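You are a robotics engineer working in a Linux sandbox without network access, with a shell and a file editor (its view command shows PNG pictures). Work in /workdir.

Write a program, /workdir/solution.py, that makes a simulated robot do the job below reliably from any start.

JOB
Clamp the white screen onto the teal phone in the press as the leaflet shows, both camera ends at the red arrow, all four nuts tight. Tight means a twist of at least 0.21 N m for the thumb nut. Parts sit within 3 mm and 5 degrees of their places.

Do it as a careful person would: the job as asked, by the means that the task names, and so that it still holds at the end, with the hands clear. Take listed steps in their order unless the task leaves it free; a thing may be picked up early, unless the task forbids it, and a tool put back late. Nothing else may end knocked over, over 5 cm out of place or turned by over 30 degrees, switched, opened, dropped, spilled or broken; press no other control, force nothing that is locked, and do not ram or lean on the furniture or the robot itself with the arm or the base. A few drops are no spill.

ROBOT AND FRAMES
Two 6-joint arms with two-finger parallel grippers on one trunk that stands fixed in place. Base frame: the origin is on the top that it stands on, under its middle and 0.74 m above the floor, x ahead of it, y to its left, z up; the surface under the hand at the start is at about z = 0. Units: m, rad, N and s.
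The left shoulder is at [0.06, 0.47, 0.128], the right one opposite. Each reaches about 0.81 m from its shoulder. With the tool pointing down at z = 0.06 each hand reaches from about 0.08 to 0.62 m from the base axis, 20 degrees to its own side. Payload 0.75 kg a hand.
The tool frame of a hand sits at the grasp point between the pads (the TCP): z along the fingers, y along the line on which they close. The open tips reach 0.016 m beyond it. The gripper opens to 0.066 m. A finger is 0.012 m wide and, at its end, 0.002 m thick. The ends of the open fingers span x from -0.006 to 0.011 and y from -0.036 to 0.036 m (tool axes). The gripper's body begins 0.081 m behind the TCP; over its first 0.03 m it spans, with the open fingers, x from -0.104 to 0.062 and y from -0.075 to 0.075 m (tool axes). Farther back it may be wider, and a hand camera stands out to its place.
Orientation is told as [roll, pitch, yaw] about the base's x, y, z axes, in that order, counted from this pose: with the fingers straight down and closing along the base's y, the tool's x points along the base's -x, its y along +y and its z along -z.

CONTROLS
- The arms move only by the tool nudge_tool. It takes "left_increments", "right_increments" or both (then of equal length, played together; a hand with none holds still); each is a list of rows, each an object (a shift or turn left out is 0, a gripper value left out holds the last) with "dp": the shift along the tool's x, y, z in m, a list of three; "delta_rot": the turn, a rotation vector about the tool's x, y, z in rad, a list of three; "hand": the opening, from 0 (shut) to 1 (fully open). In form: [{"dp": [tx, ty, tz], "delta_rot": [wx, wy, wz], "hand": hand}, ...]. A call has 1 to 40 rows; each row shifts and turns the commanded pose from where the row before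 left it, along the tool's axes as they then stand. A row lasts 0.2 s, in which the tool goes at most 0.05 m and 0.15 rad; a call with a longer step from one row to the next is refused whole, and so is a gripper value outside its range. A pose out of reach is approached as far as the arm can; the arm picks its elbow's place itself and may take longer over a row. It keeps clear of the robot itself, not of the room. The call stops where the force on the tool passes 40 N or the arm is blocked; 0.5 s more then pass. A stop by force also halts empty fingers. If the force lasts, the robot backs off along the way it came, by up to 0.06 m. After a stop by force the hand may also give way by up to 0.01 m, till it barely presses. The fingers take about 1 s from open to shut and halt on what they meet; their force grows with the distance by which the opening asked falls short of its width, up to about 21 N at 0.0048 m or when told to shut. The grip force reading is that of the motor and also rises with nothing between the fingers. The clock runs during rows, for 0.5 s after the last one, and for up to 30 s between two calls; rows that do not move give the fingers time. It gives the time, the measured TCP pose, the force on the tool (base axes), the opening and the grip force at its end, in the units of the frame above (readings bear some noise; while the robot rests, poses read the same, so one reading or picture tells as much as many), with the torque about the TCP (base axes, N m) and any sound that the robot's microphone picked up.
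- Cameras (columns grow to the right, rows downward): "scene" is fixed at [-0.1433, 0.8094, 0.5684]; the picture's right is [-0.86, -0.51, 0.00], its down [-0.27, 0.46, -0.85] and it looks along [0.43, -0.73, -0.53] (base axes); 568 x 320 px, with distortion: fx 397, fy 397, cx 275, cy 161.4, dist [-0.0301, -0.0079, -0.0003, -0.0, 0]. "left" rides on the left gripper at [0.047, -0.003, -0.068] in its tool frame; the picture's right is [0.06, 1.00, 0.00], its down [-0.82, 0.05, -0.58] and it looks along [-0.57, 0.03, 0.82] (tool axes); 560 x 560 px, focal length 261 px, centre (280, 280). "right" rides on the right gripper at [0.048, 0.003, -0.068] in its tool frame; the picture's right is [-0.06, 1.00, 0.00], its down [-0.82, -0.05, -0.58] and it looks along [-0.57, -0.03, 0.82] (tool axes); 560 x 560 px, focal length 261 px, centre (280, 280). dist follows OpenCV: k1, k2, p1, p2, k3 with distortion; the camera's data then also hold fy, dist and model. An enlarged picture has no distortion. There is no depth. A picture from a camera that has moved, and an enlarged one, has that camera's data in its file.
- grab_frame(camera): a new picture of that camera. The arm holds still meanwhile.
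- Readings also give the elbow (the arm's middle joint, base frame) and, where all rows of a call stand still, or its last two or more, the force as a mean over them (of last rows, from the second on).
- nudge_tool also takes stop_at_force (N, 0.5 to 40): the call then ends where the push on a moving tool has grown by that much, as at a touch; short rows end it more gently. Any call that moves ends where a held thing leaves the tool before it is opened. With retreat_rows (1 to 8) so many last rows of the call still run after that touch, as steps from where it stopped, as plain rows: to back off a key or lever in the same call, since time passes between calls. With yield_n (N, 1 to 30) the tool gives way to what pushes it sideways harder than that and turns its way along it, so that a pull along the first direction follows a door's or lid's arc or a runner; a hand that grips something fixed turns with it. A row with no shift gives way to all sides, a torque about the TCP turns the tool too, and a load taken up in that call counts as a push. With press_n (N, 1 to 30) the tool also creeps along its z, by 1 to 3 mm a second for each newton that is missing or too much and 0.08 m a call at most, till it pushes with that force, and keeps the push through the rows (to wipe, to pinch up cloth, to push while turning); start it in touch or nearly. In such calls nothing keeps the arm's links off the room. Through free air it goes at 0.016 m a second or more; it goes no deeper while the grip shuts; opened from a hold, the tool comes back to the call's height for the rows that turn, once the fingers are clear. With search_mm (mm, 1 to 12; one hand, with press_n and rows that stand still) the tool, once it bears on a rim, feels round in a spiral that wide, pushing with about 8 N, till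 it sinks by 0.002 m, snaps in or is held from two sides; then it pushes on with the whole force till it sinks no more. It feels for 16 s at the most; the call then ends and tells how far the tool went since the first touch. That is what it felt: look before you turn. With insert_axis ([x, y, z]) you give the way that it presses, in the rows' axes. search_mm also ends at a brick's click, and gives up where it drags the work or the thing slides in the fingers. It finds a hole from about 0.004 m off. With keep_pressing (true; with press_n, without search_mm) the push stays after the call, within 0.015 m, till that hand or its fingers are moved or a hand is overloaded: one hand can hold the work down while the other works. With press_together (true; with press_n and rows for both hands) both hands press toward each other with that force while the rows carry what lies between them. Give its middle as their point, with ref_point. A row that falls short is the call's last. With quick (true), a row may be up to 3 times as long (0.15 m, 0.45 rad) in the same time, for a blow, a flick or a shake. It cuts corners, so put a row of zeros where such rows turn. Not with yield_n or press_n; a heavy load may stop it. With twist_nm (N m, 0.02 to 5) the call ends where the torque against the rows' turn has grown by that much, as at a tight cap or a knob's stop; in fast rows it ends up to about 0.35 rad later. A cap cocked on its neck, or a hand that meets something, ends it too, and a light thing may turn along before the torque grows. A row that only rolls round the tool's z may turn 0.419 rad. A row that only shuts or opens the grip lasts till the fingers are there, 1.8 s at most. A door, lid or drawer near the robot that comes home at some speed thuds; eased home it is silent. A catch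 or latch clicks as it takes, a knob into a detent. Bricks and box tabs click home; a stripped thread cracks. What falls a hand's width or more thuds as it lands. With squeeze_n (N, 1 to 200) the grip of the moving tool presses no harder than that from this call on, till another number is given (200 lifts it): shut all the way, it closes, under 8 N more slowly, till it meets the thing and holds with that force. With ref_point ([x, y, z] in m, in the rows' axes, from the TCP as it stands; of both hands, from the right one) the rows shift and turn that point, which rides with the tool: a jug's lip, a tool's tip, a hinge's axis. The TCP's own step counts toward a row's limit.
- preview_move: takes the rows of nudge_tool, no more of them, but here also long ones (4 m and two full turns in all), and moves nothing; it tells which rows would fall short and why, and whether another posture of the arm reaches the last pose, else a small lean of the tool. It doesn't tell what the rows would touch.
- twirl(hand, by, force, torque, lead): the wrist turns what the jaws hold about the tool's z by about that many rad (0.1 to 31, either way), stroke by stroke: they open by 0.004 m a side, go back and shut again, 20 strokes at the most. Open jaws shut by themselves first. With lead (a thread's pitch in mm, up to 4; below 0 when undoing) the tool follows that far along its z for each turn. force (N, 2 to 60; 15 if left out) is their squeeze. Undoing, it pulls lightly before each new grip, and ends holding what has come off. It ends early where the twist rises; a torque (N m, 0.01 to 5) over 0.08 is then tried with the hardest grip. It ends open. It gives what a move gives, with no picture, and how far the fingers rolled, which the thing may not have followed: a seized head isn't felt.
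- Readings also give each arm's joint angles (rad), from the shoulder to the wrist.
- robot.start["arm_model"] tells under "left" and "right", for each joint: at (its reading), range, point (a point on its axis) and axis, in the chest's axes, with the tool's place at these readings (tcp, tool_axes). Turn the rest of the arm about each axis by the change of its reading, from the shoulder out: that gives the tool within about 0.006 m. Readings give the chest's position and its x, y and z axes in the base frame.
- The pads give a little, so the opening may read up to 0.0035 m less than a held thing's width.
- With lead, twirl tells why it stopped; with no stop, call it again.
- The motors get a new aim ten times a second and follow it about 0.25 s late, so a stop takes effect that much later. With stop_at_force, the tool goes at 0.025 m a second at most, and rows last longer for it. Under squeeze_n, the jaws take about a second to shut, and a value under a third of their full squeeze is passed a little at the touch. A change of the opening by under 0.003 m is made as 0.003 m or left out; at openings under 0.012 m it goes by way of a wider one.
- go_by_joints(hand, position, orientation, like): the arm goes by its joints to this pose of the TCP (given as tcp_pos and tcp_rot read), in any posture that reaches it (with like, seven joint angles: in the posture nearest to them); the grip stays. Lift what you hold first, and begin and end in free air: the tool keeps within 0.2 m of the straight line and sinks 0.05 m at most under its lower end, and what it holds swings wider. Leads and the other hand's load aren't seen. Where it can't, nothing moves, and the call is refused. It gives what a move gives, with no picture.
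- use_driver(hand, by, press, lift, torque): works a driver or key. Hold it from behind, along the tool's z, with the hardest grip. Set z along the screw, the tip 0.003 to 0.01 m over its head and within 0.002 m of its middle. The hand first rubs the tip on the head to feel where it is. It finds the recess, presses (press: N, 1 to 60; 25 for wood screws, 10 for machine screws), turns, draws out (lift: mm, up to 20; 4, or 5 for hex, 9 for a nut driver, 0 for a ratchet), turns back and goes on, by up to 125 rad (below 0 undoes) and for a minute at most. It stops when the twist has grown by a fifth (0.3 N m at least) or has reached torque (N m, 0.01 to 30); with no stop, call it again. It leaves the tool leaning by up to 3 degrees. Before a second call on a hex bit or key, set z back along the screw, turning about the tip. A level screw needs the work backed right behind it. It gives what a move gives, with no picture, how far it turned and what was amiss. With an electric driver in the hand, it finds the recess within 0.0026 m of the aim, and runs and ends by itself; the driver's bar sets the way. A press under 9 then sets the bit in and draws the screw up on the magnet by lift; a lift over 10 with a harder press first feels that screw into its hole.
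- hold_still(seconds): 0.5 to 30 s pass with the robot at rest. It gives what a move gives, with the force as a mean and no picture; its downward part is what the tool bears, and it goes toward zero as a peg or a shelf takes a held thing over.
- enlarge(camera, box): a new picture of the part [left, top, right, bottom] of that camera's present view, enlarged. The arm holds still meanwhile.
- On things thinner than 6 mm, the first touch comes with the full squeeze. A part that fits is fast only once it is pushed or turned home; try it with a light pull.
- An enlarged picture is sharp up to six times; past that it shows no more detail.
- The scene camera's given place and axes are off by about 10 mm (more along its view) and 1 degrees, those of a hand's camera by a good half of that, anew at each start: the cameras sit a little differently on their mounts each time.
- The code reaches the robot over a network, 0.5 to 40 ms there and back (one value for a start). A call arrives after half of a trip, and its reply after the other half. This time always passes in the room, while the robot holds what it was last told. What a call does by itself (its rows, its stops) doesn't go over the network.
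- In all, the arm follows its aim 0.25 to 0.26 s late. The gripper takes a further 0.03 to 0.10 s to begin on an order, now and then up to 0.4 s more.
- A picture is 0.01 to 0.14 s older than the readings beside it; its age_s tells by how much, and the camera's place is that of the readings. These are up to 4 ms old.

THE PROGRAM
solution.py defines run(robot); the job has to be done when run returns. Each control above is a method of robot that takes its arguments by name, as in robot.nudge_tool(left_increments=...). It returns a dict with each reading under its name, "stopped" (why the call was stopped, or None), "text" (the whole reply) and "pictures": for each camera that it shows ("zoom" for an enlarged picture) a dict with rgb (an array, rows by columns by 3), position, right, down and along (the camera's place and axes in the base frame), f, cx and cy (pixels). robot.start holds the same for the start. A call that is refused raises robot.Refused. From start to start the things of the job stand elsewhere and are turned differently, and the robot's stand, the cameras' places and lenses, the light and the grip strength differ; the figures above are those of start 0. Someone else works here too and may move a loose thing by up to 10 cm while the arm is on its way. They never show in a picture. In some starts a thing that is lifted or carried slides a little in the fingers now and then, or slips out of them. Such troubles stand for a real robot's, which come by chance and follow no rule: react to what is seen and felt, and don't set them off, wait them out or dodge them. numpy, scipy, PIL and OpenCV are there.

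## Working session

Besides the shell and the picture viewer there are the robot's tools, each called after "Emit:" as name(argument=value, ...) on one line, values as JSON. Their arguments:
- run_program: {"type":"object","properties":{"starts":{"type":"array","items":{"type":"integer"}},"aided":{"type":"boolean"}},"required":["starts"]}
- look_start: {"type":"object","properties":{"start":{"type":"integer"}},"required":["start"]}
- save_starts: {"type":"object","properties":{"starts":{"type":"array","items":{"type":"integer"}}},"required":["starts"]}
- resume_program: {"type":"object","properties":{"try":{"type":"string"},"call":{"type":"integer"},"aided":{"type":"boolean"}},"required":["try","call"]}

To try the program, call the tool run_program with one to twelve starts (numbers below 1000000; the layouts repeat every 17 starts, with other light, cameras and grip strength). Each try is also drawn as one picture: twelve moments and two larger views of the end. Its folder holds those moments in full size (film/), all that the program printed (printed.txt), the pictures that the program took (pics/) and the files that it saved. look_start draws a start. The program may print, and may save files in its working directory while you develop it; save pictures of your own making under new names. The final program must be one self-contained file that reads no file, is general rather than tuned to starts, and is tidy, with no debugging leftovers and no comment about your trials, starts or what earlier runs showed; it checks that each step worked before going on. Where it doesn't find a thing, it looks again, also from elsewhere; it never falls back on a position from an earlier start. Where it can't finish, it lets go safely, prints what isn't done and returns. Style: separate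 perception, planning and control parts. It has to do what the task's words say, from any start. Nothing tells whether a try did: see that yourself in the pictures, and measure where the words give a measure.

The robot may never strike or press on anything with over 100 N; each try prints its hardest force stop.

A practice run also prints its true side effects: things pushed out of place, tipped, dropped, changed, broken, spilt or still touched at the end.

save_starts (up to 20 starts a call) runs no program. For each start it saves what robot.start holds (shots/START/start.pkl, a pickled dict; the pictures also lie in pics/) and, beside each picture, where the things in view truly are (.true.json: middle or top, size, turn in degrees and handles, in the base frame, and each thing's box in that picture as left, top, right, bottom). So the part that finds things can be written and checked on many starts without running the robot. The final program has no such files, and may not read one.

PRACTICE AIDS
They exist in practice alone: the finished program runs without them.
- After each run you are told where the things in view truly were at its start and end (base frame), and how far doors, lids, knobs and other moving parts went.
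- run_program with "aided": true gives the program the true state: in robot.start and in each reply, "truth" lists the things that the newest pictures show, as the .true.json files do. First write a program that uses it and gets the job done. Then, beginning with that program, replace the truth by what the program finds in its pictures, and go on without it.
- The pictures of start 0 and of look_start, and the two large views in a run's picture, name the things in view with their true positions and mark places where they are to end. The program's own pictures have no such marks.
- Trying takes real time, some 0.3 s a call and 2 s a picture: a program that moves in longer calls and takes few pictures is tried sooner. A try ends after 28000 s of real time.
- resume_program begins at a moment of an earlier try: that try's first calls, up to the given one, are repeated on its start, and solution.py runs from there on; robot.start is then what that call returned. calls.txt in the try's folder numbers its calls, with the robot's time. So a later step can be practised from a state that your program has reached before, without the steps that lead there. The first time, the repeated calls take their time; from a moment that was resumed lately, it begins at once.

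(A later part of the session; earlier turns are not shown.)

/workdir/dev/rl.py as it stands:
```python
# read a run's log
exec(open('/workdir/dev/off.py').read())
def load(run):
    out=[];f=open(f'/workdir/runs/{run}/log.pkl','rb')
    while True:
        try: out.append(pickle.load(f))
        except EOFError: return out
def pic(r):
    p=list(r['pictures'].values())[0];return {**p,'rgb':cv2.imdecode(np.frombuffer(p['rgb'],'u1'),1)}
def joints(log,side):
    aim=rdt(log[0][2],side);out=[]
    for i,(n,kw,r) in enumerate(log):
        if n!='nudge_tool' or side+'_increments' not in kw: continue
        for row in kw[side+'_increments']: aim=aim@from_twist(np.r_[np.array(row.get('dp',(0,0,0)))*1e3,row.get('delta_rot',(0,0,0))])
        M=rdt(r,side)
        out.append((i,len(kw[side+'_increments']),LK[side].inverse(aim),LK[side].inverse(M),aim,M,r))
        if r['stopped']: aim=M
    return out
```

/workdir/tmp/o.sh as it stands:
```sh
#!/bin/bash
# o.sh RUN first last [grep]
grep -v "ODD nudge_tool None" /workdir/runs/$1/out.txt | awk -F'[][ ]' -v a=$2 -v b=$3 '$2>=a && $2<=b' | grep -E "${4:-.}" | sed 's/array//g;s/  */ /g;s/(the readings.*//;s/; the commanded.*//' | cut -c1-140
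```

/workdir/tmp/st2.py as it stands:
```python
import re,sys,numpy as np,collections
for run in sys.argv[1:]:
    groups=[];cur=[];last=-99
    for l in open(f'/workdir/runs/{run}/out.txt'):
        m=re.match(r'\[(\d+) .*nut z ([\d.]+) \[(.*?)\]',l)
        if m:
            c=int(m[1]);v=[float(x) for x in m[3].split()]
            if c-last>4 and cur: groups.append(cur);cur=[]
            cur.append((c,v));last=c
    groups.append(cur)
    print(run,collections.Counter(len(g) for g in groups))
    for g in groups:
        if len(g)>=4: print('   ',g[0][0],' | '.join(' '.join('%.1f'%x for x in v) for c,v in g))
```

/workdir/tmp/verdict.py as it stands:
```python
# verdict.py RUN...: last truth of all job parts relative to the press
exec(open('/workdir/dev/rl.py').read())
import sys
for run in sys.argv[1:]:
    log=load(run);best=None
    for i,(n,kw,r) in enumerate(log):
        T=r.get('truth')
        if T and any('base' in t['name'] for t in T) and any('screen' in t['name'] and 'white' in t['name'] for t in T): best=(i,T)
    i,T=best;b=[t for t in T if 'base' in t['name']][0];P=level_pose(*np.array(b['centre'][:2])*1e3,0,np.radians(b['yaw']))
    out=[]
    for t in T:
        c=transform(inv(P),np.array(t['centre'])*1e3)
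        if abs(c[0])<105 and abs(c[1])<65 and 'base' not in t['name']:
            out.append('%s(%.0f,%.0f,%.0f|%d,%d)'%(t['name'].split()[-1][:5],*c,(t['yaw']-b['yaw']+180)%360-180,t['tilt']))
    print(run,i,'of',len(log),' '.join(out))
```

```bash
cd /workdir; R=$(ls runs | grep ^039); python tmp/verdict.py $R; for r in $R; do echo == $r; bash tmp/o.sh $r 0 9999 "TROUBLE|DONE|TWIST|PUSH|felt|ODD|Error|end;|search|stretch" | sed 's/ODD nudge_tool stopped in row 3 (.* hand): it sank.*/sank/' | tr '\n' ';' | cut -c1-1800; echo; done; bash tmp/o.sh 039_start33 0 9999 "check press"; python tmp/st2.py $R
```

```text
039_start18 1150 of 1151 pad(0,0,20|-179,0) body(0,0,25|0,0) bezel(0,0,29|-180,0) scree(0,0,31|0,0) cushi(1,1,36|-180,0) block(59,-25,24|-90,0) block(58,26,24|0,0) block(-58,26,24|90,0) sleev(-86,46,29|2,0) block(-58,-26,24|-180,0) sleev(87,-46,29|172,0) plate(-1,1,59|-180,0) nut(-85,-46,57|-166,0) nut(86,46,57|126,0) nut(87,-46,57|-130,0)
039_start19 1536 of 1537 pad(0,-0,20|0,0) body(-0,-1,25|0,0) bezel(0,-0,29|0,0) scree(0,-0,31|0,0) cushi(-1,-1,36|0,0) block(-59,25,24|90,0) sleev(-86,47,29|-123,0) block(59,-26,24|-90,0) sleev(-87,-46,29|98,0) block(58,25,24|0,0) sleev(86,46,29|-70,0) block(-58,-26,24|-180,0) sleev(85,-46,29|88,0) plate(-1,0,59|0,0) nut(-87,-46,57|71,0)
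039_start20 1154 of 1155 pad(0,0,20|-179,0) body(0,0,25|0,0) bezel(0,0,29|-179,0) scree(1,1,31|0,0) cushi(1,1,36|-180,0) block(-58,-26,24|-180,0) sleev(-87,45,29|142,0) block(59,-25,24|-90,0) sleev(-85,-47,29|-96,0) block(58,26,24|1,0) block(-59,25,24|90,0) sleev(85,47,29|111,0) plate(-1,-1,59|-180,0) nut(-86,46,57|-119,0) nut(-85,-47,57|-11,0)
039_start21 1295 of 1296 pad(0,0,20|0,0) body(0,0,25|0,0) bezel(0,1,29|0,0) scree(0,1,31|0,0) cushi(-1,0,36|0,0) block(-58,26,24|90,0) sleev(-86,47,29|-126,0) block(58,-26,24|-90,0) sleev(-87,-46,29|76,0) block(58,25,24|0,0) sleev(86,46,29|-19,0) block(-59,-25,24|-180,0) sleev(86,-47,29|25,0) plate(-1,1,59|0,0) nut(-86,-46,57|-85,0)
039_start30 1230 of 1231 pad(-0,0,20|-180,0) body(1,-0,25|0,0) bezel(-0,0,29|-180,0) scree(-0,0,31|0,0) cushi(1,-0,36|-180,0) block(59,26,24|0,0) sleev(87,-46,29|-174,0) block(59,-25,24|-90,0) sleev(86,46,29|-37,0) block(-58,25,24|90,0) sleev(-85,-47,29|71,0) block(-58,-26,24|-180,0) sleev(-85,45,29|-92,0) plate(1,-1,59|-179,0) nut(86,46,57|-112,0)
039_start33 1332 of 1333 pad(0,1,20|-180,0) body(1,-0,25|0,0) bezel(1,-0,29|-180,0) scree(1,-0,31|0,0) cushi(1,1,36|179,0) block(59,26,24|0,0) sleev(86,-46,29|22,0) block(-58,26,24|90,0) sleev(-86,47,29|7,0) block(59,-25,24|-90,0) sleev(-86,-45,29|175,0) block(-58,-25,24|-180,0) sleev(86,45,29|-155,0) plate(-0,-1,59|-180,0) nut(-86,47,57|141,0)
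== 039_start18
[69 118s] stretch 489.15 [0. 0. 0. 0. 0. 0.] None;[155 245s] sank;[210 332s] sank;[515 711s] sank;[515 711s] felt [-0.99 -1.59 0.02 0.64 -0.46 0.32];[651 876s] TWIST 0.4;[773 1036s] TWIST 0.43;[888 1196s] TWIST 0.45;[1034 1396s] TWIST 0.41;[1057 1421s] TWIST 0.47;[1080 1446s] TWIST 0.43;[1106 1479s] TWIST 0.53;[1144 1516s] TWIST 0.43;[1150 1526s] DONE;[1150 1526s] end; real 2019 s, cpu 111 s;

== 039_start19
[63 106s] stretch 544.74 [0. 0. 0. 0. 0. 0.] None;[180 266s] sank;[220 322s] PUSH [388.49 -66.89 37.81] 16.31;[461 613s] TROUBLE the press is not where it was;[475 641s] TROUBLE the arm fell short;[498 679s] TROUBLE the press is not where it was;[512 708s] TROUBLE the arm fell short;[521 720s] search sleeve [374.83 -28.73];[530 734s] search sleeve [380. -80.];[540 756s] search sleeve [380. 80.];[550 780s] search sleeve [220. -80.];[552 782s] TROUBLE no arm can bring a sleeve to its seat;[558 789s] search sleeve [224.91 -85.34];[565 799s] search sleeve [220. -80.];[574 813s] search sleeve [ 220. -240.];[583 829s] search sleeve [380. -80.];[592 846s] search sleeve [ 60. -80.];[601 866s] search sleeve [224.91 -85.34];[611 887s] search sleeve [224.91 -85.34];[621 910s] search sleeve [220. 80.];[631 932s] search sleeve [ 380. -240.];[640 950s] search sleeve [ 60. -240.];[650 972s] search sleeve [380. 80.];[659 990s] search sleeve [60. 80.];[669 1011s] search sleeve [ 220. -400.];[688 1041s] TROUBLE the press is not where it was;[876 1291s] TWIST 0.4;[995 1447s] TWIST 0.36;[1132 1621s] TWIST 0.08;[1178 1665s] TWIST 0.35;[1349 1886s] TWIST 0.1;[1381 1916s] TWIST 0.41;[1415 1954s] TWIST 0.3;[1434 1970s] TWIST 0.35;[1465 2006s] TWIST 0.36;[1492 2034s] TWIST 0.45;[1530 2075s] TWIST 0.39;[1536 2085s] DONE;[1536 2085s] end; real 2645 s, cpu 303 s;

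== 039_start20
[69 124s] stretch 508.28 [0. 0. 0. 0. 0. 0.] None;[95 184s] sank;[125 223s] sank;[222 354s] PUSH [ 315.33 -100.86 37.3 ] 15.8;[360 526s] TROUBLE the cushion is not in its seat;[398 568s] PUSH [341.1 -76.19 44.96] 5.96;[542 759s] TROUBLE the fingers did not close on the pressure plate;[558 787s] TROUBLE the fingers did not close on the pressure plate;[709 1004s] TWIST 0.45;[823 1156s] TWIST 0.42;[929 1300s] TWIST 0.41;[1035 1447s] TWIST 0.41;[1060 1473s] TWIST 0.48;[1095 1514s] TWIST 0.56;[1119 1546s] TWIST 0.47;[1148 1577s] TWIST 0.54;[1154 1587s] DONE;[1154 1587s] end; real 1997 s, cpu 110 s;

== 039_start21
[63 105s] stretch 586.41 [0. 0. 0. 0. 0. 0.] ('right', 11);[97 161s] stretch 537.79 [-11.26 40.05 0. 0. 0. 7.08] None;[253 366s] TROUBLE the silicone pad is not in its seat;[271 397s] TROUBLE as the silicone pad is held, the fingers do not fit into the press;[308 472s] TROUBLE as the silicone pad is held, the fingers do not fit into the press;[566 776s] sank;[738 1006s] TWIST 0.48;[871 1175s] TWIST 0.43;[1016 1370s] TWIST 0.11;[1033 1387s] TWIST 0.41;[1185 1589s] TWIST 0.41;[1214 1622s] TWIST 0.55;[1241 1656s] TWIST 0.39;[1265 1685s] TWIST 0.43;[1289 1715s] TWIST 0.46;[1295 1725s] DONE;[1295 1725s] end; real 2162 s, cpu 158 s;

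== 039_start30
[57 90s] stretch 594.92 [0. 0. 0. 0. 0. 0.] ('left', 9);[65 115s] ODD nudge_tool stopped in row 2 (left hand): the force on the tool passed its limit at 40 N ;[71 122s] stretch 586.89 [-4.01 2.91 0. 0. 0. 1.98] ('right', 9);[92 151s] stretch 557.96 [-24.8 27.65 0. 0. 0. 0.02] None;[180 290s] sank;[374 548s] TROUBLE the cushion is not in its seat;[710 1000s] TWIST 0.43;[851 1188s] TWIST 0.43;[982 1358s] TWIST 0.45;[1110 1541s] TWIST 0.41;[1137 1568s] TWIST 0.47;[1168 1605s] TWIST 0.49;[1190 1633s] TWIST 0.49;[1224 1670s] TWIST 0.48;[1230 1681s] DONE;[1230 1681s] end; real 2041 s, cpu 146 s;

== 039_start33
[63 108s] stretch 609.56 [0. 0. 0. 0. 0. 0.] ('left', 14);[84 147s] ODD nudge_tool stopped in row 2 (left hand): the arm was blocked;[90 155s] stretch 591.27 [-24.26 3.73 0. 0. 0. 9.93] ('left', 7);[119 187s] stretch 598.16 [-46.2 -11. 0. 0. 0. 10.88] ('right', 2);[136 216s] stretch 568.85 [-45.25 -8.08 0. 0. 0. 10.18] None;[257 376s] sank;[581 802s] sank;[581 802s] felt [-0.82 -1.2 -1.4 0.75 -0.85 -0.4 ];[707 969s] TWIST 0.4;[839 1134s] TWIST 0.09;[856 1152s] TWIST 0.43;[1012 1341s] TWIST 0.09;[1032 1362s] TWIST 0.41;[1194 1572s] TWIST 0.42;[1225 1602s] TWIST 0.41;[1259 1642s] TWIST 0.44;[1300 1688s] TWIST 0.41;[1326 1721s] TWIST 0.47;[1332 1732s] DONE;[1332 1732s] end; real 2311 s, cpu 129 s;

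[90 155s] check press [6.38 8.49 0. 0. 0. 3.63] [(([374., 3., 28.]), 8.0, 0, [0.0, 0.056])]
[119 187s] check press [-1.84 -1.77 0. 0. 0. 0.26] [(([351., -12., 28.]), 9.0, 0, [0.0, 0.056])]
[136 216s] check press [-0.03 0.26 0. 0. 0. 0.27] [(([351., -11., 28.]), 8.0, 0, [0.0, 0.056])]
[712 975s] check press [-0.15 0.37 0. 0. 0. -0.98] [(([351., -9., 28.]), 7.0, 0, [0.0, 0.056])]
[861 1159s] check press [ 0.86 -0.23 0. 0. 0. 0.06] [(([351., -9., 28.]), 7.0, 0, [0.0, 0.056])]
[1037 1368s] check press [ 0.3 -1.95 0. 0. 0. -1.48] [(([350., -12., 28.]), 6.0, 0, [0.0, 0.056])]
[1199 1578s] check press [ 0.32 0.02 0. 0. 0. -0.34] [(([350., -12., 28.]), 6.0, 0, [0.0, 0.056])]
[1230 1609s] check press [-0.25 -0.3 0. 0. 0. 0.04] [(([350., -12., 28.]), 6.0, 0, [0.0, 0.056])]
[1264 1648s] check press [ 0.2 -0.64 0. 0. 0. 0.13] [(([350., -12., 28.]), 6.0, 0, [0.0, 0.056])]
[1305 1694s] check press [-0.06 0.66 0. 0. 0. -0.11] [(([350., -12., 28.]), 6.0, 0, [0.0, 0.056])]
[1331 1727s] check press [ 0.53 -0.35 0. 0. 0. 0.17] [(([350., -12., 28.]), 6.0, 0, [0.0, 0.056])]
039_start18 Counter({1: 17, 2: 9, 4: 2, 3: 1})
    553 1.6 -0.9 -1.5 | 1.2 0.1 -2.0 | 1.8 1.8 4.5 | 1.0 -1.2 -1.6
    1120 -0.1 -2.9 0.1 | 1.7 1.6 0.5 | 0.3 -2.2 -0.7 | 0.7 0.5 0.3
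039_start19 Counter({1: 17, 2: 7, 4: 4, 3: 3})
    1239 -1.5 -0.2 2.0 | 0.3 1.1 -2.1 | -0.0 -1.3 5.2 | 0.9 -0.4 1.1
    1272 0.8 -0.8 2.4 | -0.2 0.2 -3.7 | 0.1 0.3 -2.0 | -0.7 1.1 0.0
    1396 -0.2 -3.5 -2.4 | -0.1 -0.4 -2.8 | 0.2 -1.5 1.5 | -0.6 -1.3 1.2
    1507 0.7 -3.9 -1.9 | 1.7 0.0 1.5 | 0.8 -1.3 -2.2 | 0.3 -1.5 -0.4
039_start20 Counter({1: 19, 2: 7, 3: 2})
039_start21 Counter({1: 18, 2: 9, 3: 2, 4: 1})
    805 0.2 -1.5 -0.4 | 0.3 2.3 0.5 | -0.9 -1.1 -2.8 | 0.5 1.6 3.3
039_start30 Counter({1: 18, 2: 6, 3: 2, 4: 2})
    890 0.8 -1.6 -1.9 | 1.0 1.2 0.5 | -0.1 0.1 -3.8 | 1.5 0.8 1.7
    1205 3.2 -1.0 -0.6 | 1.0 -1.7 -1.7 | 2.5 -0.2 -1.3 | 1.3 0.3 0.8
039_start33 Counter({1: 14, 4: 8, 2: 6, 3: 3})
    642 0.2 -0.2 2.0 | 0.6 1.9 -1.0 | -0.6 -1.0 2.2 | -0.3 0.4 -3.4
    893 0.7 -0.6 -3.4 | 0.8 -3.0 -6.5 | -1.5 -0.8 1.6 | 2.5 0.1 7.1
    954 0.1 0.5 5.0 | -0.7 0.0 -4.4 | 0.1 0.7 6.8 | -0.5 -0.9 -2.4
    1090 2.8 -2.1 1.1 | 0.7 -1.2 2.7 | 0.2 1.2 -3.0 | 1.1 -0.8 1.6
    1109 1.7 -1.4 5.8 | 1.5 -0.5 1.7 | 0.1 0.7 -2.1 | 0.5 0.0 3.0
    1208 -1.7 1.4 2.9 | 0.9 0.3 2.5 | 0.1 -1.3 3.8 | -0.6 0.1 -0.9
    1240 -0.3 -5.0 -2.3 | 0.3 -4.0 -2.4 | -0.3 1.8 -2.5 | 1.3 -1.7 0.3
    1274 -1.1 -0.4 -2.2 | 1.8 0.6 -2.2 | 0.5 2.4 -2.1 | 1.4 1.9 5.7
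```

```bash
cd /workdir && ls && wc -l src/*.py && ls runs | tail -20
```

```text
build.sh
dev
pics
runs
shots
solution.py
src
src_023
src_027
src_029
src_030
src_035
src_038
src_039
src_mid
start0
tmp
   164 src/a_geometry.py
   447 src/b_things.py
   416 src/c_perception.py
   368 src/d_world.py
   494 src/e_planning.py
   200 src/f_control.py
   733 src/g_job.py
  2822 total
035_start17
035_start22
035_start24
035_start27
035_start29
035_start32
036_start22
037_start32
038_start34
038_start39
038_start41
038_start44
038_start46
038_start49
039_start18
039_start19
039_start20
039_start21
039_start30
039_start33
```

```bash
cd /workdir && cat src/g_job.py
```

```text
# ======================================================================================
# The job
# ======================================================================================

LEAFLET_ORDER = (BLOCK, *FLATS, SLEEVE, PLATE, NUT)
OUTLOOKS = ((15, 360, 250, -5), (50, 380, 250, 0), (78, 330, 250, -10), (70, 160, 220, -20),
            (10, 160, 220, -20))
# Readings of the wrist's twist, which hold up to 0.07 N m of the joint's own friction.
SNUG, TIGHT, TIGHT_AIM = 0.18, 0.31, 0.40
SLIPPING = 24.3
PARKED = (-5, 250, 220, 0)
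PRESS_VIEWS = ((230, 0.0, 0.0), (210, 1.3, 0.0), (210, 2.4, 0.1), (250, 0.0, 0.4),
               (210, -1.3, 0.0), (210, -2.4, 0.1), (190, 0.5, 0.2))
SEARCH_VIEWS = ((230, 0.0, 0.0), (210, 1.8, 0.0), (210, -1.8, 0.0))


class Job:
    def __init__(self, robot):
        start = robot.start
        self.lenses = {side: start["pictures"][side] for side in SHOULDERS}
        self.calibration = Calibration(
            {side: Linkage(shoulder) for side, shoulder in SHOULDERS.items()},
            {side: inv(tool_reading(start, side)) @ camera_reading(lens)
             for side, lens in self.lenses.items()})
        self.world = World(self.calibration)
        self.planner = Planner(self.world)
        self.arms = {side: Arm(robot, side, self.calibration) for side in SHOULDERS}
        self.parked = set()
        self.arm = self.arms["left"]
        self.snug, self.tight = set(), set()
        self.unchecked = None

    # ---- Getting about and looking ----------------------------------------------------

    def use(self, side):
        """Makes this arm the working one, and takes the other out of its way."""
        for other in self.arms:
            if other != side:
                self.park(other)
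        self.arm = self.arms[side]
        self.parked.discard(side)
        return self.arm

    def park(self, side):
        if side not in self.parked:
            self.arm = self.arms[side]
            self.travel(self.planner.outlook(side, *PARKED))
            self.parked.add(side)

    def travel(self, q, gap=None):
        arm = self.arm
        path = self.planner.route(arm.side, arm.q, q, max(arm.gap, gap or 0))
        if path is None:
            raise Trouble(f"the {arm.side} arm has no clear way")
        arm.follow(path, gap=gap)

    def look(self, points=None):
        """A view, enlarged about these points of the base frame if any are given."""
        arm, box = self.arm, None
        if points is not None:
            lens = self.lenses[arm.side]
            seen = transform(inv(arm.tool() @ self.calibration.mount(arm.side)), points)
            pixels = seen[:, :2] / seen[:, 2:].clip(10) * lens["f"] + (lens["cx"], lens["cy"])
            full = lens["rgb"].shape[0]
            size = int(max(np.ptp(pixels, axis=0).max() + 40, full / 4))
            if size < 0.85 * full:
                corner = (pixels.min(0) + pixels.max(0) - size) / 2
                left, top = corner.clip(0, full - size).astype(int).tolist()
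                box = [left, top, left + size, top + size]
        return self.world.prepare(arm.picture(box))

    def views_of(self, target, viewpoints=PRESS_VIEWS):
        """Takes the working arm round a point, and yields a view from each side it can get to."""
        arm, planner = self.arm, self.planner
        for viewpoint in viewpoints:
            q = planner.viewpoint(arm.side, target, *viewpoint)
            path = None if q is None else planner.route(arm.side, arm.q, q, WIDE_OPEN)
            if path:
                arm.follow(path, gap=WIDE_OPEN)
                yield self.look()

    def views_of_press(self):
        return self.views_of(transform(self.calibration.press(), BASE.middle))

    def look_over_table(self, swing):
        """Views of the whole table from both hands, whose outlooks are swung by `swing` degrees."""
        world, views = self.world, []
        for side in self.arms:
            arm, own = self.use(side), []
            for bearing, *outlook in OUTLOOKS:
                self.travel(self.planner.outlook(side, bearing + swing, *outlook))
                own.append(arm.picture())
            world.table_colours[side] = table_colour_of(
                own, [self.calibration.camera(view) for view in own])
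            for view in own[:3]:
                world.learn_mount(view)
            views += [world.prepare(view) for view in own]
        return views

    def survey(self):
        """Calibrates both arms against the press, and maps the table."""
        world, views = self.world, []
        for swing in (0, -16, -8):
            fresh = self.look_over_table(swing)
            views += fresh
            if world.has_press or world.find_press(fresh):
                for view in [view for view in fresh if world.sight_press(view) is None]:
                    world.sight_press(view)
                world.find_arrow(views)
                if world.find_leaflet(views):
                    break
        if not world.has_press:
            raise Trouble("the press is not to be seen")
        for side in reversed(self.arms):
            self.use(side)
            for view in self.views_of_press():
                world.sight_press(view)
                views.append(view)
        if not world.find_arrow(views):
            raise Trouble("the press's red arrow is not to be seen")
        world.find_leaflet(views)
        world.find_mat(views)
        for kind in (PLATE, *FLATS, *SMALL):
            world.scan(views, kind)

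    def close_look(self, part):
        """Measures how a loose part lies in an enlarged view; False if it is not there."""
        around = transform(part.place, part.kind.outline)
        if part.fallen():
            around = np.r_[around - 8, around + 8]
        return self.world.examine(self.look(around), part)

    def take_stock(self, view, kind):
        """Brings a kind and all small things up to date; what is new gets a close look."""
        world, known = self.world, list(self.world.parts)
        for other in filter(world.free_seats, dict.fromkeys((kind, *SMALL))):
            world.scan([view], other)
        new = [part for part in world.parts if part not in known]
        world.parts = [part for part in world.parts if part in known]
        for part in new:
            note("NEW", part.kind.name, part.place[:3, 3])
            if self.close_look(part) and (not part.fallen() or world.missing(part.kind)):
                world.parts.append(part)

    def find_fallen(self, view, kind):
        """Looks closer wherever a view suggests a fallen thing, and takes in the first found."""
        for place in self.world.suspects(view, kind):
            part = Part(kind, place)
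            note("suspect", kind.name, place[:3, 3])
            if self.close_look(part) and self.world.adopt(part):
                if part.seat is not None and kind is not NUT:
                    self.unchecked = part
                return

    def search(self, kind):
        """Looks all over the table for a thing of this kind, beginning under the hand."""
        near = self.arm.tool()[:2, 3]
        spots = np.r_[[near], grid((60, 220, 380, 540), range(-560, 561, 160))]
        spots = spots[np.argsort(norm(spots - near, axis=1))]
        for viewpoint, spot in [*itertools.product(SEARCH_VIEWS[:1], spots[:5]),
                                *itertools.product(SEARCH_VIEWS[1:], spots[:1]),
                                *itertools.product(SEARCH_VIEWS[:1], spots[5:]),
                                *itertools.product(SEARCH_VIEWS[1:2], spots[1:])]:
            self.use("left" if spot[1] > 0 else "right")
            for view in self.views_of(np.r_[spot, 0], [viewpoint]):
                note("search", kind.name, spot)
                self.take_stock(view, kind)
                if self.world.missing(kind):
                    self.find_fallen(view, kind)
            if not self.world.missing(kind):
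                return
        raise Trouble(f"a {kind.name} is nowhere to be seen")

    def check_press(self):
        """Finds the press again after work that may have shifted it."""
        self.calibration.loosen_press(2, 0.012)
        for k, view in enumerate(self.views_of_press()):
            before = self.calibration.press()  # DEV
            if self.world.sight_press(view) is not None:
                note("check press", error(self.calibration.press(), before), truth("base"))
                return
            self.calibration.loosen_press(5 * 1.6 ** k, 0.04 * 1.2 ** k)
        raise Trouble("the press is no longer to be seen")

    def drag_press(self, side, grasp, places):
        """Takes the bare press by a stud and draws it through these poses."""
        arm = self.use(side)
        self.travel(arm.joints(raised(places[0] @ grasp, 45)), STUD_OPEN)
        arm.glide(self.press_from_here() @ grasp, 6.0)
        arm.set_gap(0, squeeze_n=200)
        with suppress(Stopped):
            arm.haul([place @ grasp for place in places[1:]])
        arm.relax()
        arm.set_gap(STUD_OPEN)
        self.calibration.loosen_press(4, 0.07, min(
            places, key=lambda place: norm((place @ grasp - arm.tool())[:2, 3])))
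        arm.lift(45)
        self.check_press()

    def draw_in_press(self):
        """Slides the press a little toward the arms while one of its studs is hard to reach."""
        home = self.calibration.press()
        for _ in range(4):
            plan = self.planner.drag(home)
            note("stretch", self.planner.stretch(self.calibration.press(), home), error(self.calibration.press(), home), plan and (plan[0], len(plan[2])))
            if plan is None:
                return
            try:
                self.drag_press(*plan)
            except Trouble as trouble:
                self.recover(trouble)
                self.check_press()

    # ---- Taking and putting -----------------------------------------------------------

    def take(self, plan):
        """Picks the plan's part up; False if it turned out to lie elsewhere."""
        arm, world, part = self.arm, self.world, plan.part
        kind, grip, planned = part.kind, GRIPS[part.kind], part.place
        opening = breadth(kind, inv(plan.grasp)) + grip.spare

        def as_planned():
            change = to_twist(inv(planned) @ part.place)
            note("change", change[:3], np.degrees(change[3:]))
            room = self.planner.clearance(footed(kind, part.place) @ plan.grasp, opening, [part])
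            return (part in world.parts and room > 0
                    and norm(change[:3]) < 12 and norm(change[3:]) < 0.3)

        rise = rise_over(kind, part.place)
        self.travel(arm.joints(raised(part.place @ plan.grasp, rise)), WIDE_OPEN)
        self.take_stock(self.look(), kind)
        if part.fallen() and not self.close_look(part):
            world.parts.remove(part)
        if not as_planned():
            return False
        top = transform(part.place, kind.shape.corners)[:, 2].max()
        ready = min(top - tips_of(part.place @ plan.grasp) + 10, rise)
        arm.glide(raised(part.place @ plan.grasp, ready))
        if not self.close_look(part):
            world.parts.remove(part)
        if not as_planned():
            arm.lift(rise - ready + 10)
            return False
        target = part.place @ plan.grasp
        arm.set_gap(opening)
        if norm((arm.tool() - target)[:2, 3]) > 2.0:
            arm.glide(raised(target, ready - 5))
        for _ in range(3):
            arm.glide(target, 6.0)
            miss = (inv(target) @ arm.tool())[:3, 3]
            if miss[2] > -2.2 and (kind is not NUT or abs(miss[0]) < 1.2):
                break
        note("take", kind.name, "at", part.place[:3, 3], "err", error(arm.tool(), target))
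        hold = inv(arm.tool()) @ part.place
        arm.set_gap(0, squeeze_n=grip.squeeze)
        if not self.grips(kind, hold):
            raise Trouble(f"the fingers did not close on the {kind.name}")
        hold[1, 3] = inv(plan.grasp)[1, 3]
        part.hold, arm.load = hold, grip.weight
        arm.lift(rise)
        self.check_hold()
        return True

    def grips(self, kind, hold=None):
        """Whether the fingers stand as far apart as they should on a thing."""
        widths = [GRIPS[kind].width] + ([] if hold is None else [breadth(kind, hold)])
        return min(widths) - 5 < self.arm.gap < max(widths) + 2.5

    def check_hold(self):
        """Measures how the carried part sits in the fingers."""
        part = self.world.carried()
        before = part.hold  # DEV
        around = transform(self.arm.tool() @ part.hold, part.kind.outline)
        if not self.grips(part.kind, part.hold) or not any(
                self.world.sight_held(self.look(points)) for points in (around, None)):
            raise Trouble(f"the {part.kind.name} is not as it should be in the fingers")
        note("hold", error(part.hold, before), "gap", self.arm.gap, "SLID" if norm((part.hold - before)[:3, 3]) > 2 else "")

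    def release(self):
        part = self.world.carried()
        self.arm.load = 0.0
        self.arm.relax()
        self.arm.set_gap(breadth(part.kind, part.hold) + 7)
        part.hold = None

    def put_down(self, goal):
        """Sets the carried part down on the table."""
        arm, part = self.arm, self.world.carried()
        kind, rise = part.kind, rise_over(part.kind, goal)
        self.travel(arm.joints(raised(goal @ inv(part.hold), rise)))
        with suppress(Trouble):
            self.check_hold()
        target = goal @ inv(part.hold)
        arm.glide(raised(target, 12))
        arm.glide(raised(target, -1), 4.0, touching=True)
        place = arm.tool() @ part.hold
        part.place = kind.set_at(np.r_[kind.foot(place)[:2], kind.bottom(goal)],
                                 at_rest(kind, place[:3, :3]))
        note("put down", kind.foot(part.place), part.place[2, :3], error(arm.tool(), target))
        self.release()
        arm.lift(rise)

    # ---- Fitting ----------------------------------------------------------------------

    def press_from_here(self):
        """The press's pose as the hand's camera has it from where it is."""
        press = self.world.sight_press(self.look())
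        note("press", press is not None and error(press, self.calibration.press()))
        if press is None:
            raise Trouble("the press is not where it was")
        return press

    def stud_from_here(self, seat):
        """The press's pose as the hand's camera has the stud under a seat, or else all of it."""
        whole = self.world.sight_press(self.look())
        place = (self.calibration.press() if whole is None else whole) @ seat
        press = self.world.sight_stud(self.look(transform(place, NUT.outline)), seat)
        note("stud", press is not None and error(press @ seat, place), whole is not None)
        if press is None and whole is None:
            raise Trouble("the press is not where it was")
        return whole if press is None else press
< truncated lines 324-405 >
            sighting = world.sight(view, kind, [seat], spread(1, 1, 0.015, kind.spin(1)), [part])
            if sighting is None or sighting.support < 0.8:
                heights = np.linspace(0, GRIPS[kind].entry, 3)
                sighting = best_of([sighting, world.sight(
                    view, kind, [raised(seat, height) for height in heights],
                    spread(2.5, 2.5, min(0.15, 5 / kind.radius), kind.spin(3)), [part])])
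            note("RESULT", kind.name, show(sighting), sighting and error(sighting.place, seat))
            if sighting:
                yield inv(seat) @ sighting.place

    def settle(self, part):
        """Pushes a fitted part home where it stands proud; one that is out of its seat is loose."""
        kind, grip = part.kind, GRIPS[part.kind]
        top = PLATE_THICKNESS if kind is PLATE else kind.height
        spots = np.c_[grip.pushes, np.full(len(grip.pushes), top)]
        for pushes_left in reversed(range({SLEEVE: 1, PLATE: 3}.get(kind, 4))):
            offset = None
            for offset in itertools.islice(self.inspections(part), 2):
                proud = (transform(offset, spots) - spots)[:, 2]
                astray = norm(offset[:2, 3]) > 2.8 or kind.period and abs(yaw_of(offset)) > 0.08
                if not astray and proud.max() < (7 if kind is SLEEVE else 2.2):
                    self.unchecked = None
                    return
            if offset is None:
                self.world.parts.remove(part)
                break
            place = self.world.place_of(part) @ offset
            if astray or not pushes_left or kind is PLATE and proud.min() > grip.entry - 4:
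                part.place, part.seat = settled(kind, place), None
                break
            self.push(transform(place, spots[proud.argmax()]), proud.max(), part)
        self.unchecked = None
        raise Trouble(f"the {kind.name} is not in its seat")

    def push(self, point, depth, part):
        """Pushes a point of a part down with the shut fingertips."""
        choice = self.planner.push(point, [part])
        if choice is None:
            return
        arm, tool = self.use(choice[0]), choice[1]
        note("PUSH", point, depth)
        self.travel(arm.joints(raised(tool, 45)), 0)
        arm.glide(raised(tool, 5))
        with suppress(Stopped):
            arm.glide(raised(tool, -depth - (10 if part.kind is PLATE else 6)), 3.0, touching=True)
        note("pushed", error(arm.tool(), tool))
        arm.glide(raised(tool, 45))
        arm.set_gap(WIDE_OPEN)

    # ---- The nuts ---------------------------------------------------------------------

    def start_nut(self, seat):
        """Sets the carried nut on its stud and turns it until the thread holds it."""
        arm, nut, press = self.arm, self.world.carried(), self.calibration.press()
        turning = self.planner.turning(arm.side, raised(press @ seat, GRIPS[NUT].entry))
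        if turning is None:
            raise Trouble("the hand has no room to turn the nut")
        tool, low, high = turning
        wound_back = tool @ level_pose(0, 0, 0, low)
        seat = level_pose(*seat[:3, 3], yaw_of(inv(press) @ wound_back @ nut.hold))
        for _ in range(3):
            target = self.line_up(seat)
            arm.glide(raised(target, GRIPS[NUT].entry - 5), 3.0, touching=True)
            note("down", error(arm.tool(), target))
            if (arm.tool() - target)[2, 3] > GRIPS[NUT].entry + 5:
                raise Trouble("something is in the nut's way")
            nut.seat = raised(seat, GRIPS[NUT].entry)
            arm.roll(high - arm.q[5])
            arm.glide(raised(arm.tool(), 5), 3.0, touching=True)
            self.check_hold()
            height = (arm.tool() @ nut.hold - press @ seat)[2, 3]
            note("started", height, truth("nut", arm.tool()[:3, 3]))
            if height < GRIPS[NUT].entry + 0.8:
                nut.place = levelled(arm.tool() @ nut.hold)
                return self.release()
            nut.seat = None
            arm.lift(12)
        raise Trouble("the nut does not take the thread")

    def straddle(self, nut, stroke):
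        """Sets the open fingers round a nut on its stud, with room for a stroke if there is any.

        A snug nut is taken with the middle of the pads, any other on the hand's axis. Returns
        the angle by which the hand can then turn.
        """
        arm, world = self.arm, self.world
        arm.set_gap(NUT_OPEN)
        turning = self.planner.turning(arm.side, world.place_of(nut))
        if turning is None:
            raise Trouble("the hand has no room to turn the nut")
        _, low, high = turning
        start = max(low, min(arm.q[5], high - stroke))
        astray = (nut.place - arm.tool())[:3, 3] * (1, 1, 0)
        if norm(astray) > 4:
            arm.glide(shifted(arm.tool(), astray), 4.0)
        arm.roll(start - arm.q[5])
        setback, sag = pose((-PAD_CENTRE, 0, 1) if nut in self.snug else (0, 0, 0)), 0.0
        for _ in range(4):
            if not any(world.sight_nut(self.look(points), nut)
                       for points in (transform(nut.place, NUT.outline), None)):
                raise Trouble("the nut is not to be seen on its stud")
            target = min((nut.place @ grasp @ setback for grasp in grasps(NUT, 0, 0)),
                         key=lambda tool: abs(arm.joints(tool)[5] - start - 0.1))
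            miss = (arm.tool() - target)[:3, 3]
            note("nut", "z %.2f" % nut.place[2, 3], miss, truth("nut", nut.place[:3, 3]))
            if norm(miss[:2]) < 1.5 and -1.8 < miss[2] < 2.0:
                break
            arm.glide(raised(target, sag), 4.0)
            arm.relax()
            sag = np.clip(sag + 0.7 * (target - arm.tool())[2, 3], 0, 6)
        arm.roll(arm.joints(target)[5] - arm.q[5])
        return high - arm.q[5]

    def tighten(self, room):
        """Turns the gripped nut on in steps until it is tight or the pads slip on it.

        Returns the highest twist that lasted over two steps.
        """
        arm = self.arm
        end, step, narrowest, twists, most = arm.q[5] + room, 0.04, arm.gap, [0.0], 0.0
        while arm.q[5] < end and most < TIGHT_AIM and SLIPPING < arm.gap < narrowest + 0.75:
            arm.roll(step, PITCH)
            if not self.grips(NUT):
                raise Trouble("the nut has slipped from the fingers")
            twists.append(arm.twist())
            most, narrowest = max(most, np.mean(twists[-2:])), min(narrowest, arm.gap)
            step = 0.035 if twists[-1] > SNUG else min(1.5 * step, 0.13)
            if most > SNUG:
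                end = min(end, arm.q[5] + (1.0 if most < TIGHT else 0.25))
            note("twist %.2f idle 0 q6 %.3f gap %.1f" % (twists[-1], arm.q[5], arm.gap), truth("nut", arm.tool()[:3, 3]))
        return most

    def fasten(self, nut):
        """Spins a started nut down with a light grip, and tightens it with the hardest."""
        arm = self.arm

        def free_turn():
            return 0 if nut in self.snug else max(nut.seat[2, 3] - NUT_SEAT - 0.6, 0) / PITCH * TURN
        for _ in range(20):
            room = self.straddle(nut, 2.0 if nut in self.snug else free_turn() + 3.5)
            spinning = free_turn() > 1
            arm.set_gap(0, squeeze_n=11 if spinning else 200)
            if not self.grips(NUT):
                raise Trouble("the fingers did not close on the nut")
            if spinning:
                with suppress(Stopped):
                    arm.roll(min(room, free_turn()), PITCH, twist_nm=0.1)
                continue
            twist = self.tighten(room)
            arm.relax()
            note("TWIST", twist)
            if twist > SNUG:
                self.snug.add(nut)
            if twist >= TIGHT:
                self.tight.add(nut)
                arm.set_gap(NUT_OPEN)
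                arm.lift(25)
                return self.check_press()
        raise Trouble("the nut does not get tight")

    def go_to_nut(self, nut):
        """Brings an open hand down round a nut on its stud."""
        for _ in range(2):
            place = self.world.place_of(nut)
            side = self.planner.turner(place)
            if side is None:
                raise Trouble("no arm has room to turn the nut")
            arm = self.use(side)
            tool, low, high = self.planner.turning(side, place)
            tool = tool @ level_pose(0, 0, 0, max(low, min(0, high - 3.5)))
            self.travel(arm.joints(raised(tool, 25)), NUT_OPEN + 6)
            if self.world.sight_nut(self.look(transform(place, NUT.outline)), nut):
                arm.glide(shifted(tool, (nut.place - place)[:3, 3]), 6.0)
                return arm.relax()
            self.check_press()
        self.world.parts.remove(nut)
        raise Trouble("a nut is missing from its stud")

    # ---- The order of work ------------------------------------------------------------

    def let_go(self):
        """Sets down what the working hand carries, if it can, and lifts the open hand clear."""
        arm, world, part = self.arm, self.world, self.world.carried()
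        if part:
            with suppress(Trouble):
                arm.set_gap(0)
        for _ in range(3):
            if world.carried() and part.seat is None and arm.gap > 3:
                with suppress(Trouble):
                    place = arm.tool() @ part.hold
                    arm.lift(max(rise_over(part.kind, np.eye(4)) + 15 - place[2, 3], 5), 6.0)
                    goal = self.planner.resting_place(arm.side, part, arm.tool())
                    if goal is not None:
                        return self.put_down(goal)
        if world.carried():
            part.place, part.hold, arm.load = arm.tool() @ part.hold, None, 0.0
            if part.seat is None and arm.gap < 3:
                world.parts.remove(part)
        with suppress(Trouble):
            arm.relax()
            arm.set_gap(arm.gap + 8)
            arm.lift(max(130 - arm.tool()[2, 3], 10))

    def recover(self, trouble):
        note("TROUBLE", trouble)
        print(f"Trying again: {trouble}.")
        self.let_go()

    def fit_one(self, kind, seats):
        """Brings one thing of a kind to one of these seats, or a step nearer to that."""
        plan = self.planner.fitting(self.world.loose(kind), seats)
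        if plan is None:
            self.world.forget(kind)
            raise Trouble(f"no arm can bring a {kind.name} to its seat")
        note("PLAN", kind.name, plan.side, "cost %.2f" % plan.cost, "tilt %.0f" % np.degrees(np.pi - tilt_of(plan.grasp)), "seat" if plan.seat is not None else "table", plan.goal[:2, 3])
        self.planner.failures.append((plan.side, plan.part.place @ plan.grasp))
        self.use(plan.side)
        if (kind is PLATE and plan.seat is not None
                and not overlaps(kind, plan.part.place, plan.goal)):
            # The carried plate will hide the press, so that is measured beforehand.
            self.travel(self.arm.joints(raised(plan.goal @ plan.grasp, 45)), WIDE_OPEN)
            self.calibration.loosen_press(2, 0.01)
            if self.world.sight_press(self.look()) is None:
                self.check_press()
        if self.take(plan):
            if plan.seat is None:
                self.put_down(plan.goal)
            elif kind is NUT:
                self.start_nut(plan.seat)
                self.fasten(plan.part)
            else:
                self.fit(plan.seat)
            self.planner.failures.pop()
            checkpoint(self)

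    def advance(self, kind):
        """Does the next thing that the parts of a kind need."""
        world = self.world
        if self.unchecked:
            self.settle(self.unchecked)
            checkpoint(self)
        elif world.missing(kind):
            self.search(kind)
        elif kind is NUT:
            self.advance_nuts()
        else:
            self.fit_one(kind, world.free_seats(kind))

    def done(self, kind):
        if kind is NUT:
            return len(self.tight) == 4
        return not self.unchecked and not self.world.free_seats(kind)

    def advance_nuts(self):
        """Does the next thing that the nuts need."""
        world, press = self.world, self.calibration.press()
        slack = [nut for nut in world.fitted(NUT) if nut not in self.tight]
        seats = [seat for seat in world.free_seats(NUT) if self.planner.turner(press @ seat)]
        if slack:
            self.go_to_nut(slack[0])
            self.fasten(slack[0])
        elif seats:
            self.fit_one(NUT, seats)
        else:
            raise Trouble("a stud is out of both arms' reach")

    def complete(self, kind):
        """Works on the parts of a kind until they are done, recovering from what goes wrong."""
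        misses = 0
        for _ in range(16 + 7 * len(seats_of(kind))):
            if self.done(kind):
                return
            fitted = len(self.world.fitted()) + len(self.tight) - bool(self.unchecked)
            try:
                self.advance(kind)
            except Trouble as trouble:
                misses += 1
                if misses == 8:
                    raise
                self.recover(trouble)
                if misses % 2 == 0:
                    with suppress(Trouble):
                        self.check_press()
                if misses == 4:
                    self.world.forget(kind)
            if len(self.world.fitted()) + len(self.tight) - bool(self.unchecked) > fitted:
                misses = 0
        if not self.done(kind):
            raise Trouble("the work does not get on")

    def work(self):
        if not self.world.has_press:  # DEV
            self.survey()
            checkpoint(self)
        if not self.world.fitted():  # DEV
            self.draw_in_press()
        for kind in LEAFLET_ORDER:
            self.complete(kind)
        self.tight.clear()  # Each nut may have eased the others, so all are gone over again.
        self.complete(NUT)
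        for side in self.arms:
            self.park(side)
        note("DONE")

    def give_up(self):
        """Lets go, takes the hands clear as far as that can be done, and tells what is left."""
        self.let_go()
        for side in self.arms:
            with suppress(Trouble):
                self.park(side)
        for kind in LEAFLET_ORDER:
            if self.world.free_seats(kind):
                print(f"Not done: {len(self.world.free_seats(kind))} x {kind.name} not fitted.")
        if self.unchecked:
            print(f"Not done: the last {self.unchecked.kind.name} is not checked in its seat.")
        if not self.done(NUT):
            print(f"Not done: {4 - len(self.tight)} of the 4 nuts not found tight.")


def run(robot):
    job = Job(robot)
    try:
        job.work()
    except Exception as trouble:
        print(f"Giving up: {trouble}.")
        job.give_up()
    else:
        print("Done: the press is loaded and all four nuts are tight.")
```

```bash
cd /workdir && sed -n 320,408p src/g_job.py
```

```text
        note("stud", press is not None and error(press @ seat, place), whole is not None)
        if press is None and whole is None:
            raise Trouble("the press is not where it was")
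        return whole if press is None else press

    def check_fit(self, seat):
        """Makes sure that the carried part can go into its seat as it is held."""
        part = self.world.carried()
        tool = footed(part.kind, self.calibration.press() @ seat) @ inv(part.hold)
        if self.planner.clearance(tool, self.arm.gap) < -1.0:
            raise Trouble(f"as the {part.kind.name} is held, the fingers do not fit into the press")
        if part.kind is NUT and (norm(part.hold[:2, 3]) > 2.8 or tilt_of(part.hold) < np.pi - 0.06):
            raise Trouble("the nut sits askew in the fingers")

    def line_up(self, seat):
        """Brings the carried part close over its seat; returns the tool's pose with it seated."""
        arm, part = self.arm, self.world.carried()
        kind, grip = part.kind, GRIPS[part.kind]
        press, entry = self.calibration.press(), max(grip.entry, -grip.tips)
        aside = pose((-15 if kind is NUT else 0, 0, 0))
        self.check_fit(seat)
        over = raised(press @ seat @ inv(part.hold), rise_over(kind, seat))
        self.travel(arm.joints(over @ aside))
        note("arrived", error(arm.tool(), raised(press @ seat @ inv(part.hold), rise_over(kind, seat)) @ aside), "bend", arm.q[2] - 0.196)
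        self.check_hold()
        if kind is NUT:
            press = self.stud_from_here(seat)
        elif kind is not PLATE:
            arm.glide(raised(self.press_from_here() @ seat @ inv(part.hold), entry + 11))
            press = self.press_from_here()
            self.check_hold()
        self.check_fit(seat)
        target = press @ seat @ inv(part.hold)
        note("ready", error(arm.tool(), target), part.hold[:3, 3])
        arm.approach(raised(target, entry + 4), 1.0)
        note("above", error(arm.tool(), target))
        return target

    def lay_in(self, seat):
        """Lowers a flat part between the blocks until the fingertips meet what lies under it."""
        arm, target = self.arm, self.line_up(seat)
        arm.glide(raised(target, max(seat[2, 3] - tips_of(target), 0) + 0.5), 4.0, touching=True)
        note("down", error(arm.tool(), target))

    def slide_in(self, seat):
        """Lowers a block into its pocket, or a sleeve or the plate onto the studs."""
        arm, kind = self.arm, self.world.carried().kind
        entry = GRIPS[kind].entry

        def height():
            return (arm.tool() - target)[2, 3]
        for _ in range(3):
            target = self.line_up(seat)
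            arm.glide(raised(target, entry - 9), 3.0, touching=True)
            note("try", error(arm.tool(), target))
            if height() < entry - 2.5 or arm.feel_in(3, 6):
                note("in", error(arm.tool(), target))
                if height() > 1.5:
                    arm.glide(raised(target, -1), 4.0, touching=True)
                note("down", error(arm.tool(), target))
                if height() > 1.8 and kind is PLATE:
                    arm.feel_in(3, 6)
                    note("felt", error(arm.tool(), target))
                return
            arm.lift(entry + 14 - height())
        raise Trouble(f"the {kind.name} does not go into its seat")

    def fit(self, seat):
        """Puts the carried part into its seat, and sees to it that it lies there."""
        part = self.world.carried()
        (self.lay_in if part.kind in FLATS else self.slide_in)(seat)
        self.release()
        part.seat, self.unchecked = seat, part
        self.calibration.loosen_press(0.5, 0.004)
        self.arm.lift(rise_over(part.kind, seat))

    def inspections(self, part):
        """Yields a fitted part's pose in its seat's frame, as one view after another has it."""
        world, kind = self.world, part.kind
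        here = [] if kind is PLATE else [self.look()]
        for view in itertools.islice(itertools.chain(here, self.views_of_press()), 4):
            press = self.calibration.press() if kind is PLATE else world.sight_press(view)
            if press is None:
                self.calibration.loosen_press(3, 0.03)
                continue
            seat = press @ part.seat
            sighting = world.sight(view, kind, [seat], spread(1, 1, 0.015, kind.spin(1)), [part])
            if sighting is None or sighting.support < 0.8:
                heights = np.linspace(0, GRIPS[kind].entry, 3)
```

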